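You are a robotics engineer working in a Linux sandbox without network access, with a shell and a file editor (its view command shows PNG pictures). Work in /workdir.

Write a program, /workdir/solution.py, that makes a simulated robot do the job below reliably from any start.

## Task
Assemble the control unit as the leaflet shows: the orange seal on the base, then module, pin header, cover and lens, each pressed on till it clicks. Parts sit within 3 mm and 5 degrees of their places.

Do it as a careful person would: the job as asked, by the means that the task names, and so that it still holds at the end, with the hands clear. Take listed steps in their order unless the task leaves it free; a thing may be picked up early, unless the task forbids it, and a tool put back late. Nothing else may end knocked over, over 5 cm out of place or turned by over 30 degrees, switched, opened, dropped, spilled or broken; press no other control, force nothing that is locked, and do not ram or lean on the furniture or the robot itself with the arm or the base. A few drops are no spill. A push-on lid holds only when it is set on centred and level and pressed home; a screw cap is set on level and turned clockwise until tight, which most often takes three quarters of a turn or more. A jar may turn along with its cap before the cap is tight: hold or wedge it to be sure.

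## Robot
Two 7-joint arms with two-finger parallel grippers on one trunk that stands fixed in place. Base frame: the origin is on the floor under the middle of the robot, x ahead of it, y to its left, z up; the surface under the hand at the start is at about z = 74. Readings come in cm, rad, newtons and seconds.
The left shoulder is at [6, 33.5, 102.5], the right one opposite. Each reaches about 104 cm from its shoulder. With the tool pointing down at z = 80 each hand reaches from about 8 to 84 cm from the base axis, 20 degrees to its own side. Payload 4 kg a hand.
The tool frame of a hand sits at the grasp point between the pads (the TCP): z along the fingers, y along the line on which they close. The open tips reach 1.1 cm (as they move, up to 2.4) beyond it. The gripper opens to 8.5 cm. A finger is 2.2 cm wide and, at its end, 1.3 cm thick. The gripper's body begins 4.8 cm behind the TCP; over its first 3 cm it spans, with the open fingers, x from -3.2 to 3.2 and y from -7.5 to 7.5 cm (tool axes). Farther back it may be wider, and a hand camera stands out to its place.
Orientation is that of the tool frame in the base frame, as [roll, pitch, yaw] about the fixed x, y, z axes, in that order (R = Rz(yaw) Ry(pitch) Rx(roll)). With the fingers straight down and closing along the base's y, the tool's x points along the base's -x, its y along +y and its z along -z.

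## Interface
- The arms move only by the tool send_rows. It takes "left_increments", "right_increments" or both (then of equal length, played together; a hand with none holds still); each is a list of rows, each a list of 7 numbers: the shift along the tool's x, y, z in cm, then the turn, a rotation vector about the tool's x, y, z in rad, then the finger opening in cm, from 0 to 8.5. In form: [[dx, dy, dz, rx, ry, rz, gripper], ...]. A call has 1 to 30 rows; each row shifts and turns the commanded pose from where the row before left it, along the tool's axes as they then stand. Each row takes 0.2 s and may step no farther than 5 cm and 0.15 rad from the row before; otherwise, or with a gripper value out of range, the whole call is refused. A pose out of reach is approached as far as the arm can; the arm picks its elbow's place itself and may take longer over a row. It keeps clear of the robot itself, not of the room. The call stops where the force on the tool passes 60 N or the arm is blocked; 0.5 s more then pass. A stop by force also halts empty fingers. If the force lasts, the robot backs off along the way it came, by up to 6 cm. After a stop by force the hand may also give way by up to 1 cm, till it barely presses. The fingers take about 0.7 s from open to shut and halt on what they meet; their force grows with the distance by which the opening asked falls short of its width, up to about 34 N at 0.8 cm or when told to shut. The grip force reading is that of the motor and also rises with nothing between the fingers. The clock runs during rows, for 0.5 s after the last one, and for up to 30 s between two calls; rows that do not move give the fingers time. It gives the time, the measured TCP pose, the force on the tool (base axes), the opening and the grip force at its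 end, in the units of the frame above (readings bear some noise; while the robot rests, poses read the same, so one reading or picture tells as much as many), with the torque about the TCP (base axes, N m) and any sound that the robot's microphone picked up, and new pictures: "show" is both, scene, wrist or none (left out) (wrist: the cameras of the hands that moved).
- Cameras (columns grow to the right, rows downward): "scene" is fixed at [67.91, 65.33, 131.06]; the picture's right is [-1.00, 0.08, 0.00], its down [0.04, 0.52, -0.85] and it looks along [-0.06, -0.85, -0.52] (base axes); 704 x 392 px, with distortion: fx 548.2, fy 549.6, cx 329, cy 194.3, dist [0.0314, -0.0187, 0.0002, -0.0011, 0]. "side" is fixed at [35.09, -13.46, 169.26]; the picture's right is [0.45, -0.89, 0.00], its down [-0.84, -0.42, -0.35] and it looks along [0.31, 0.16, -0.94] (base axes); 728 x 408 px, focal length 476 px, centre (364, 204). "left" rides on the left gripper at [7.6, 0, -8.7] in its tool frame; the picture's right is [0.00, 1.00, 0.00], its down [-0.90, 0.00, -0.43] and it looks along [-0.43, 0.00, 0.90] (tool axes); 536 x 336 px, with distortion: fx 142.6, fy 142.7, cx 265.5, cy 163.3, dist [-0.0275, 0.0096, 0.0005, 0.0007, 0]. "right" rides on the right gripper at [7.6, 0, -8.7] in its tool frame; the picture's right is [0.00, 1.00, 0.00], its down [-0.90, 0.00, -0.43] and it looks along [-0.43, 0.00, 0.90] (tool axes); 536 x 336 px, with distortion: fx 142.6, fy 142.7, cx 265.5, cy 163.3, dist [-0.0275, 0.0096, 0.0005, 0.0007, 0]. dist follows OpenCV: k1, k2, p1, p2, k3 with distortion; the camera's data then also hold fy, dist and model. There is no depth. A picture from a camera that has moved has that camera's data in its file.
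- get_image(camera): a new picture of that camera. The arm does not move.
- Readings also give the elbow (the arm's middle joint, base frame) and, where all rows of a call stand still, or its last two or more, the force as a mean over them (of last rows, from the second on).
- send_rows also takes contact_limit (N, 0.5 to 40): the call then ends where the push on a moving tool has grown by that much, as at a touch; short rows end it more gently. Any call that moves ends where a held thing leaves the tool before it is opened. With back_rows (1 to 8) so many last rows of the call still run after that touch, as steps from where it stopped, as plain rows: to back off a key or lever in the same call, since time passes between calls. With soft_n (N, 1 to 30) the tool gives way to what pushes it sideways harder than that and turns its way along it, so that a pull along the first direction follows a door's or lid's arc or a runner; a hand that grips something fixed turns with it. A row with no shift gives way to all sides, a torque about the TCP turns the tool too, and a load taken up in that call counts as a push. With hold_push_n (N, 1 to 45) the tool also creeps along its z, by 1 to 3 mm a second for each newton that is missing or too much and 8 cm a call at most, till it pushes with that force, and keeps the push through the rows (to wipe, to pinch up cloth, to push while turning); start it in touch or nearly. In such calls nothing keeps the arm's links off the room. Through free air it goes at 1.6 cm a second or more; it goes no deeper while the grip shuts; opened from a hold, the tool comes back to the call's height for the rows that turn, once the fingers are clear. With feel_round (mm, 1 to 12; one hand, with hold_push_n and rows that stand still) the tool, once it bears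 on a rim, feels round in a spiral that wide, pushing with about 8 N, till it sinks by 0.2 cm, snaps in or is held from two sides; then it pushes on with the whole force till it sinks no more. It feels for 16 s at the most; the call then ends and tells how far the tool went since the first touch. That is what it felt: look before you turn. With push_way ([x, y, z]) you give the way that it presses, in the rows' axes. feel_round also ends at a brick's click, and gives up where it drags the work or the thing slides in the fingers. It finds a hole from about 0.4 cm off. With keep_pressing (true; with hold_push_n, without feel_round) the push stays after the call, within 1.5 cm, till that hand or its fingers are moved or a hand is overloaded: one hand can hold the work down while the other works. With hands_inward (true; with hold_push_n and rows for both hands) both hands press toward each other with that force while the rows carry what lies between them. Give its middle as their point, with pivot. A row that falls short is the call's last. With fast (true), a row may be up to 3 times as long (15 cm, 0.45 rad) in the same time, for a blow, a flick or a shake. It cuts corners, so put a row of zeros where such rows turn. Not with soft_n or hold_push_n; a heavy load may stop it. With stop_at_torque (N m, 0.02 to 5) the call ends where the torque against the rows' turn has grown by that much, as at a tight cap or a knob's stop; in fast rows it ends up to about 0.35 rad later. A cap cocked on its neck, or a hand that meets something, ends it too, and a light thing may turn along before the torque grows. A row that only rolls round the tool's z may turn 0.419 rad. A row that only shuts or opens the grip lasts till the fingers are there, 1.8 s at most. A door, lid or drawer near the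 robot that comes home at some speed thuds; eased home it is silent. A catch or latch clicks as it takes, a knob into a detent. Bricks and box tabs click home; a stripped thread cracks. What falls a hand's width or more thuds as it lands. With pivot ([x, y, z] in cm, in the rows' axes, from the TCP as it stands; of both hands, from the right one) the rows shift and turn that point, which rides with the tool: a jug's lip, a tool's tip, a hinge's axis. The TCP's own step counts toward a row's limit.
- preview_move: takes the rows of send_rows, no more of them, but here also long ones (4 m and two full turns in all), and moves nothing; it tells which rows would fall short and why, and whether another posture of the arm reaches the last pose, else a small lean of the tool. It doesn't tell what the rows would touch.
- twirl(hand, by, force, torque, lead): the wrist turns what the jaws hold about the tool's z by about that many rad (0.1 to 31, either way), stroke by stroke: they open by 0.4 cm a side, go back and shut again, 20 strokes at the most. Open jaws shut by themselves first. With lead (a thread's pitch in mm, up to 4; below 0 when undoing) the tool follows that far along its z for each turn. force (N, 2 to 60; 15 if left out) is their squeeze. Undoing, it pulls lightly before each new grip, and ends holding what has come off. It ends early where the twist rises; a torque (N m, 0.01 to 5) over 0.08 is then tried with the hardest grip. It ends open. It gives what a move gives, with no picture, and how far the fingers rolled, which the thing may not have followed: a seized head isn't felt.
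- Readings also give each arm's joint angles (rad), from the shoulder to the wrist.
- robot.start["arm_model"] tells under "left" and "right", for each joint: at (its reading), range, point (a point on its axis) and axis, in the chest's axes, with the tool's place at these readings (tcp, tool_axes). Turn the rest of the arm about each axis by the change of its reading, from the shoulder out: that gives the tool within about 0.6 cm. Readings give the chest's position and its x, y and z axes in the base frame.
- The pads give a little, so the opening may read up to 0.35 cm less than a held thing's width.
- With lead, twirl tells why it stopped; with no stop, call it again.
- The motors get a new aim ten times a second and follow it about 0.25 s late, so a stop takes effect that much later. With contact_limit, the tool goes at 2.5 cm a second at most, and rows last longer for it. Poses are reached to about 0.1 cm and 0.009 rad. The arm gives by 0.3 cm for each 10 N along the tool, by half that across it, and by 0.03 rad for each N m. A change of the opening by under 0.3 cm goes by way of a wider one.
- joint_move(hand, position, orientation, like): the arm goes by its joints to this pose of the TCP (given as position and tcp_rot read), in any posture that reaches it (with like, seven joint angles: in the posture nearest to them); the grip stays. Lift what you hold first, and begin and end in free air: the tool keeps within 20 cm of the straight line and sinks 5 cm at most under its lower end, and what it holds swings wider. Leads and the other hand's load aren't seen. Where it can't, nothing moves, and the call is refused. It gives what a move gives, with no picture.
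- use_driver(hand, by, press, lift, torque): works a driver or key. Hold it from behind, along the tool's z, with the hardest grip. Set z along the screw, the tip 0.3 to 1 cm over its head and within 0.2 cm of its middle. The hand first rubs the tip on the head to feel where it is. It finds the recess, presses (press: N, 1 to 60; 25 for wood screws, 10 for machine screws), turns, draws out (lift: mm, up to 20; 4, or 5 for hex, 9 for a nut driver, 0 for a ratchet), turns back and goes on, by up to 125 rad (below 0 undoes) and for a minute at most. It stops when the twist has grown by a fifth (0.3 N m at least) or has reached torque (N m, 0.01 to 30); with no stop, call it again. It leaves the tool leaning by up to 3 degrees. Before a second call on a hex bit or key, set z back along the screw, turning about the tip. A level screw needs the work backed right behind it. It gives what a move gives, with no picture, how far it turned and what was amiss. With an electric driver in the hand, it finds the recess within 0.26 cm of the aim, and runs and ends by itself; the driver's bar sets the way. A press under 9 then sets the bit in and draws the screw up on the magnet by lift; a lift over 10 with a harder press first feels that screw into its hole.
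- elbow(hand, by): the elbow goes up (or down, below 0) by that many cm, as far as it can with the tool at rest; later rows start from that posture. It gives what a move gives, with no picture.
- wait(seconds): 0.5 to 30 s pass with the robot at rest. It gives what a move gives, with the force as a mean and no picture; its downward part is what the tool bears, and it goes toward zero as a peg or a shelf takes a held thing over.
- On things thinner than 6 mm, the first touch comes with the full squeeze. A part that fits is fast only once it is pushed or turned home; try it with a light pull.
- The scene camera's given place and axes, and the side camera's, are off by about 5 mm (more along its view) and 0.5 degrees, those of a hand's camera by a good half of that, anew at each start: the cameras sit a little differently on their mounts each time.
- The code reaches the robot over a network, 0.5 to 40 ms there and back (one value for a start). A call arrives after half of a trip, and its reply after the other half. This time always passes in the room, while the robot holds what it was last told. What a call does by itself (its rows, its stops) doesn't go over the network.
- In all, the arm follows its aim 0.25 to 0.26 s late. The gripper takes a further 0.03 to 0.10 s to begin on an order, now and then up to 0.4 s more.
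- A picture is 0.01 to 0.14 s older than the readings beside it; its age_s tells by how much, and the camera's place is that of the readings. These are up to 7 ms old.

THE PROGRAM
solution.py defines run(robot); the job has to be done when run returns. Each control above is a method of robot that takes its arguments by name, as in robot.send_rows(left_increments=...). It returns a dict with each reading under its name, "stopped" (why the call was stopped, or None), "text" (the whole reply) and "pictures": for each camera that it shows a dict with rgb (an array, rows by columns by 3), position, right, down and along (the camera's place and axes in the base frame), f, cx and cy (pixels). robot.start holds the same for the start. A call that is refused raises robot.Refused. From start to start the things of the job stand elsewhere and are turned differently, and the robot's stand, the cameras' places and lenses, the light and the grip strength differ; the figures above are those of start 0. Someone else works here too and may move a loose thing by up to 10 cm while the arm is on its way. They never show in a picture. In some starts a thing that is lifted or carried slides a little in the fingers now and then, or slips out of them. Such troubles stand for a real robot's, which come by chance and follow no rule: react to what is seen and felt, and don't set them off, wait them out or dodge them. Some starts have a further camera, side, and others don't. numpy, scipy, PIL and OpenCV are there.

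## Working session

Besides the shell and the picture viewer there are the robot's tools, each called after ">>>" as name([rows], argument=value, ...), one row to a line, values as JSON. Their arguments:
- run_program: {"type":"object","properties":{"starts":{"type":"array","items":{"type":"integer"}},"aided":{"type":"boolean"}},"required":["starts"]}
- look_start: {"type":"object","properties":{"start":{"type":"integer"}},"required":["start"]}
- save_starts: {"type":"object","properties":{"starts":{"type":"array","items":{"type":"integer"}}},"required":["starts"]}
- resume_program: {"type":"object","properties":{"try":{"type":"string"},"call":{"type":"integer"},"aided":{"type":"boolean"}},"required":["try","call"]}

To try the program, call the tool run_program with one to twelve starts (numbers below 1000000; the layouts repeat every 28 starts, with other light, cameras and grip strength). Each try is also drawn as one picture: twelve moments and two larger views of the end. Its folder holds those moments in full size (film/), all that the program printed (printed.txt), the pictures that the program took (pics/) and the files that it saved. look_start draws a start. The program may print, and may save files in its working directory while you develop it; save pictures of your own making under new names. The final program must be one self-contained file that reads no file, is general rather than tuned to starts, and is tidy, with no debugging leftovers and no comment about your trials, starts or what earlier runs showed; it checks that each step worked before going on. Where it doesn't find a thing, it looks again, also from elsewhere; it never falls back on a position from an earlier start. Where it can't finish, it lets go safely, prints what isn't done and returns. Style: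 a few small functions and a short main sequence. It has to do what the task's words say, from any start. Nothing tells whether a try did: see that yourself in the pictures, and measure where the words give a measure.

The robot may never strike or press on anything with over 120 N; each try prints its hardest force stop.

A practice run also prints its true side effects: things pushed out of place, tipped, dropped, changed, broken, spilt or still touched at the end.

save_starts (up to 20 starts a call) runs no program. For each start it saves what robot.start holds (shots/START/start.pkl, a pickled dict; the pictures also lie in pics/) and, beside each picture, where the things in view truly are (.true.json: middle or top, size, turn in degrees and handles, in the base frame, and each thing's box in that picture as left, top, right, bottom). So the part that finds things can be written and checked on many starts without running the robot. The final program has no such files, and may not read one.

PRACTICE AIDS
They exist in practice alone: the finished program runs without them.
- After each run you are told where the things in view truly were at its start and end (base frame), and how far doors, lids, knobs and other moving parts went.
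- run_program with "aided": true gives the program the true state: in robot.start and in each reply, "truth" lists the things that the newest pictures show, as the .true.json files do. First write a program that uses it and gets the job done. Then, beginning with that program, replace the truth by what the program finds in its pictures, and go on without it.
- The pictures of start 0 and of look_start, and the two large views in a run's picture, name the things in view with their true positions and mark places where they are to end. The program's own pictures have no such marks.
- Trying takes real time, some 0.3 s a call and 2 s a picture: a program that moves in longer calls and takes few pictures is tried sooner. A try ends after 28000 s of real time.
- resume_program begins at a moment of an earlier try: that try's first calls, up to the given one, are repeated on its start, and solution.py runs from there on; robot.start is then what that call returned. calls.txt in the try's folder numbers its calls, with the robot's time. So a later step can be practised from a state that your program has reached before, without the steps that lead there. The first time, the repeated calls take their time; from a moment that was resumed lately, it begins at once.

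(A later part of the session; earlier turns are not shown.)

View /tmp/a.png

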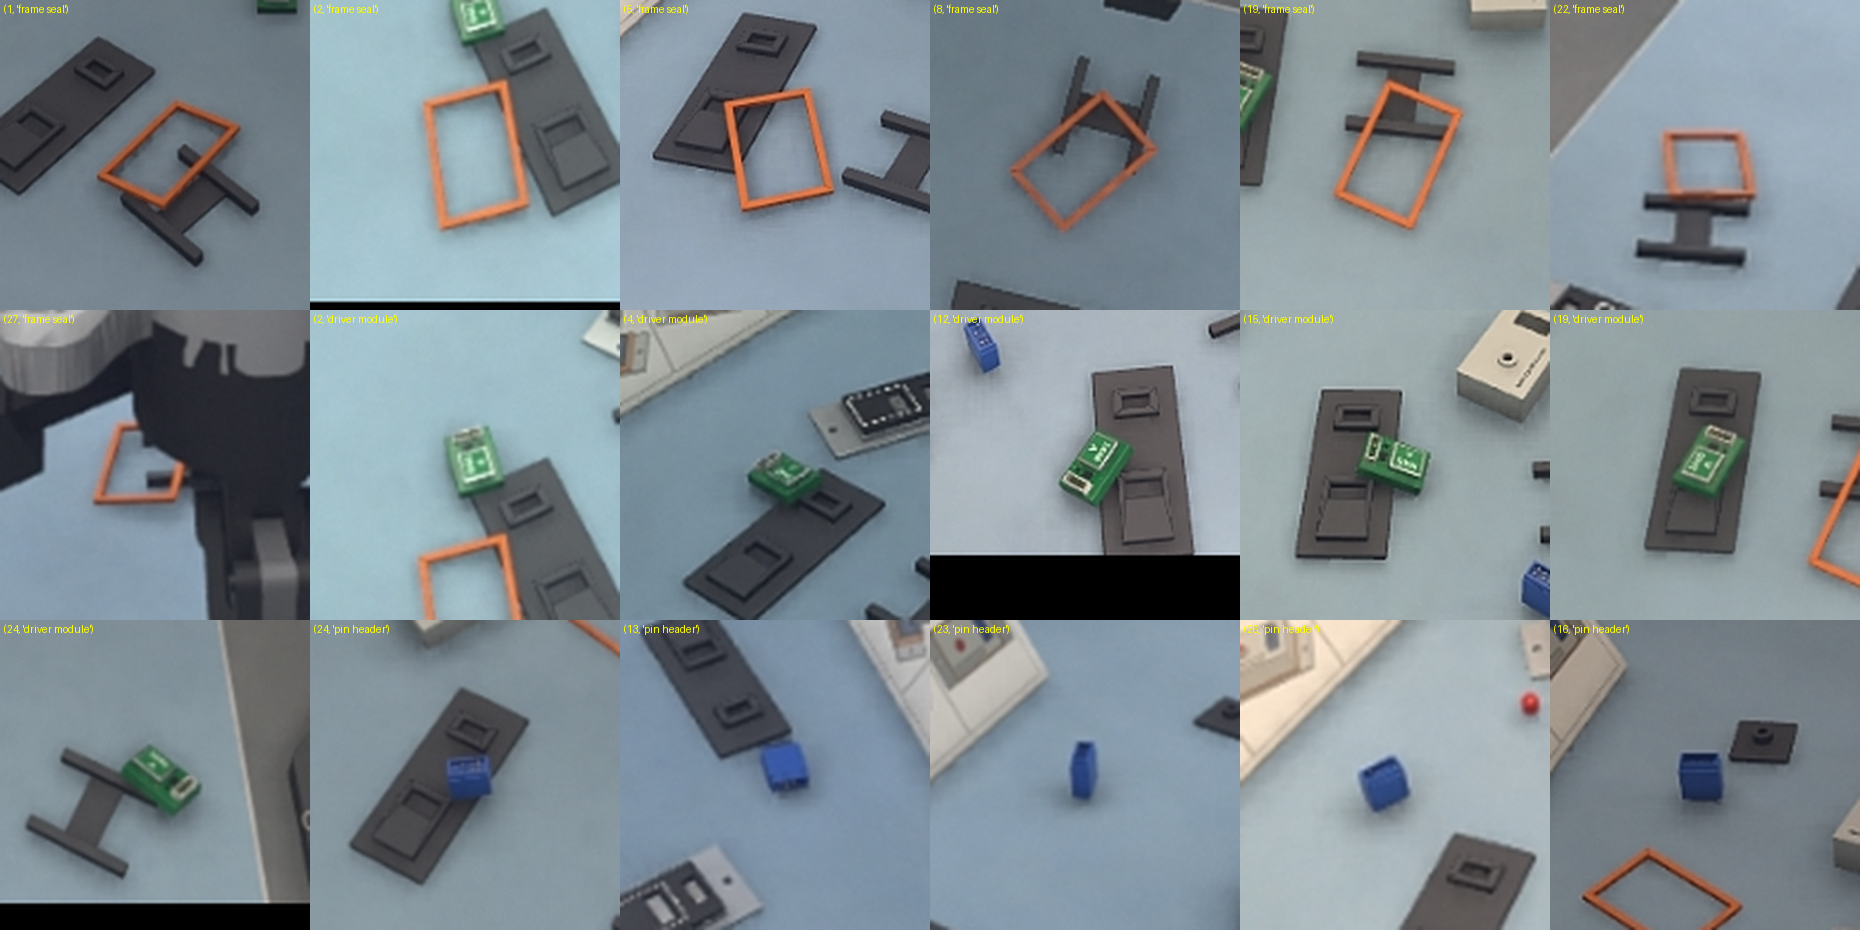

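```bash
cd /workdir; ls; ls dev runs; cat dev/lib0.py; cat dev/e4.py
```

```text
dev
mont.py
pics
runs
shots
solution.py
start0
tab.py
dev:
e1.py
e2.py
e3.py
e4.py
lib0.py
meas.py

runs:
003_start0
004_start0
005_start0
006_start0
007_start20
008_start7
009_start7
import numpy as np, pickle, cv2, time, os
from scipy.spatial.transform import Rotation as Rot
np.set_printoptions(precision=3, suppress=True, linewidth=160)
LOG=open('log.txt','w')
def log(*a): print(*a,file=LOG,flush=True)
def Rz(a): return Rot.from_euler('z',a).as_matrix()
def Ry(a): return Rot.from_euler('y',a).as_matrix()
def Rx(a): return Rot.from_euler('x',a).as_matrix()
DOWN=np.diag([-1.,1.,-1.])
def down(yaw): return Rz(yaw)@DOWN
def tip(w): return np.interp(w,[0,1,2,3,4,5.5,6.5,7.5,8.5],[2.39,2.44,2.41,2.36,2.25,2.0,1.77,1.46,1.1])
class Arm:
    def __init__(s,robot,side):
        s.robot=robot;s.side=side;s.take(robot.start);s.grip=8.5 if s.opening>8.3 else s.opening
        s.cp,s.cR=s.p.copy(),s.R.copy()
    def take(s,r):
        s.r=r
        s.p=np.array(r[s.side+'_position'],float);s.R=Rot.from_euler('xyz',r[s.side+'_tcp_rot']).as_matrix()
        s.f=np.array(r[s.side+'_ft_force']);s.opening=r[s.side+'_opening'];s.q=np.array(r[s.side+'_joint angles'])
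        s.extra=[l for l in r['text'].split('\n') if not l.startswith(('left_','right_','chest','time_s')) and 'joints allow' not in l]
        return r
    def send(s,rows,**k):
        k.setdefault('show','none')
        r=s.take(s.robot.send_rows(**{s.side+'_increments':[[float(x) for x in r] for r in rows]},**k))
        for row in rows:
            s.cp=s.cp+s.cR@np.array(row[:3]);s.cR=s.cR@Rot.from_rotvec(row[3:6]).as_matrix()
        if r['stopped'] or 'out of reach' in r['text'] or 'hold_push_n' in k or 'soft_n' in k: s.cp,s.cR=s.p.copy(),s.R.copy()
        if s.extra: log('   >',s.extra)
        return r
    def rows(s,p,R,step=4.,turn=.14,grip=None):
        if grip is not None: s.grip=grip
        rv=Rot.from_matrix(s.cR.T@R).as_rotvec();d=np.array(p)-s.cp
        n=int(max(1,np.ceil(np.linalg.norm(d)/step),np.ceil(np.linalg.norm(rv)/turn)))
        out=[];Rc=s.cR
        for i in range(n):
            out.append([*(Rc.T@d/n),*(rv/n),s.grip]);Rc=Rc@Rot.from_rotvec(rv/n).as_matrix()
        return out
    def move(s,p,R=None,step=4.,turn=.14,grip=None,**k):
        R=s.cR if R is None else R
        rows=s.rows(p,R,step,turn,grip)
        while len(rows)>30:
            r=s.send(rows[:30],**{**k,'show':'none'});rows=rows[30:]
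            if r['stopped']: return r
        r=s.send(rows,**k)
        return r
    def settle(s,p,R,tol=0.05,n=5):
        for i in range(n):
            e=np.array(p)-s.p;rv=Rot.from_matrix(R@s.R.T).as_rotvec()
            if np.abs(e).max()<tol and np.abs(rv).max()<0.005: break
            s.move(s.cp+0.8*e,Rot.from_rotvec(0.8*rv).as_matrix()@s.cR)
    def jmove(s,p,R,**k):
        r=s.take(s.robot.joint_move(hand=s.side,position=[float(x) for x in p],orientation=[float(x) for x in Rot.from_matrix(R).as_euler('xyz')],**k))
        s.cp,s.cR=np.array(p,float),R.copy()
        if s.extra: log('   >',s.extra)
        return r
    def setgrip(s,w,n=2):
        s.grip=w;return s.send([[0,0,0,0,0,0,w]]*n)
    def err(s,p,R): return s.p-p,np.degrees(Rot.from_matrix(s.R@R.T).as_rotvec())
def things(r):
    t=r.get('truth')
    if isinstance(t,dict): t=t.get('things',t)
    return {x['name']:x for x in t} if t else {}
def wrap(a,c=0): return (a-c+np.pi)%(2*np.pi)-np.pi+c
def run(robot):
    R_=Arm(robot,'right');L_=Arm(robot,'left')
    L_.move([40,42,98],down(0.5));R_.move([40,-42,98],down(-0.5))
    def truth(H):
        T=things(robot.get_image(camera='scene'));T.update(things(robot.get_image(camera=H.side)));return T
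    f=lambda t:(t['centre'],t['yaw'],t['tilt'],t['foot_top_z'])
    for name,H,w,ax,tz,pre,sx,sz,sym in [('frame seal',L_,5.8,0,0.06,7,0,0.456,2),('driver module',L_,3.2,0,0.5,5,-1.19,1.05,1),('pin header',R_,1.4,1,2.0,3.5,2.7,1.05,2),('housing cover',R_,5.5,0,1.3,7.2,0,0.856,1),('signal lens',R_,1.34,0,0.75,3,-1.54,3.2,0)]:
        sg=1 if H is L_ else -1
        T=truth(H);c=np.array(T[name]['centre']);th=np.radians(T[name]['yaw']);b=np.array(T['housing base']['centre']);tb=np.radians(T['housing base']['yaw'])
        if sym==0: th=tb
        best=None
        for k in range(-6,6):
            for j in range(-6,6):
                a=th+ax*np.pi/2+k*np.pi;e=a+tb-th+j*2*np.pi/max(sym,1)
                cost=max(abs(a-sg*1.7),abs(e-sg*1.7))
                if best is None or cost<best[0]: best=(cost,a,e)
        _,a,e=best
        R=down(a);Re=down(e)
        if name=='driver module':
            tilt=Rz(th)@Ry(np.radians(-T[name]['tilt']))@Rz(-th);R=tilt@R
            p=c+tilt@np.array([0,0,-0.9+tz+tip(w)])
        else: p=np.array([c[0],c[1],74+tz+tip(w)])
        def swing(p,a0,a1):
            n=int(abs(a1-a0)/1.5)+1;p0=H.cp.copy()
            for i in range(1,n+1): H.move(p0+(np.array(p)-p0)*i/n,down(a0+(a1-a0)*i/n))
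        H.grip=pre;swing([*p[:2],83],sg*.5,a);H.move(p+[0,0,1.5],R,step=2);H.settle(p+[0,0,1.5],R);H.move(H.cp-[0,0,1.5],step=.5);H.settle(p,R)
        H.setgrip(w-1.0,5);log(name,'grip',H.opening,H.r[H.side+'_gripper_force'],H.err(p,R),H.f)
        H.move([*p[:2],83.5],R,step=2)
        g=b+Rz(tb)@[sx,0,0];g[2]=74+sz+tz+tip(w)
        swing([*g[:2],83.5],a,e)
        H.move(g+[0,0,3],Re,step=1)
        T=truth(H);log('over',f(T[name]),f(T['housing base']),H.p,g)
        b=np.array(T['housing base']['centre']);tb2=np.radians(T['housing base']['yaw']);Re=Rz(tb2-tb)@Re
        g[:2]=(b+Rz(tb2)@[sx,0,0])[:2]
        H.move(g+[0,0,1.8],Re,step=1);H.settle(g+[0,0,1.8],Re)
        H.send([[0,0,0,0,0,0,H.grip]]*3);f0=H.f.copy()
        for i in range(22):
            H.move(H.cp-[0,0,0.3 if i<4 else 0.1]);s=list(H.extra)
            H.send([[0,0,0,0,0,0,H.grip]]*2)
            if i>6: log('  ',H.p-g,H.f-f0)
            if H.f[2]-f0[2]>10: break
        T=truth(H);log('pressed',f(T[name]),f(T['housing base']))
        H.move(H.cp+[0,0,0.5]);H.setgrip(w+0.8,4);H.move(H.p+[0,0,7],step=2)
        T=truth(H);log('after',f(T[name]),f(T['housing base']))
        swing([40,42*sg,98],e,sg*.5)
```

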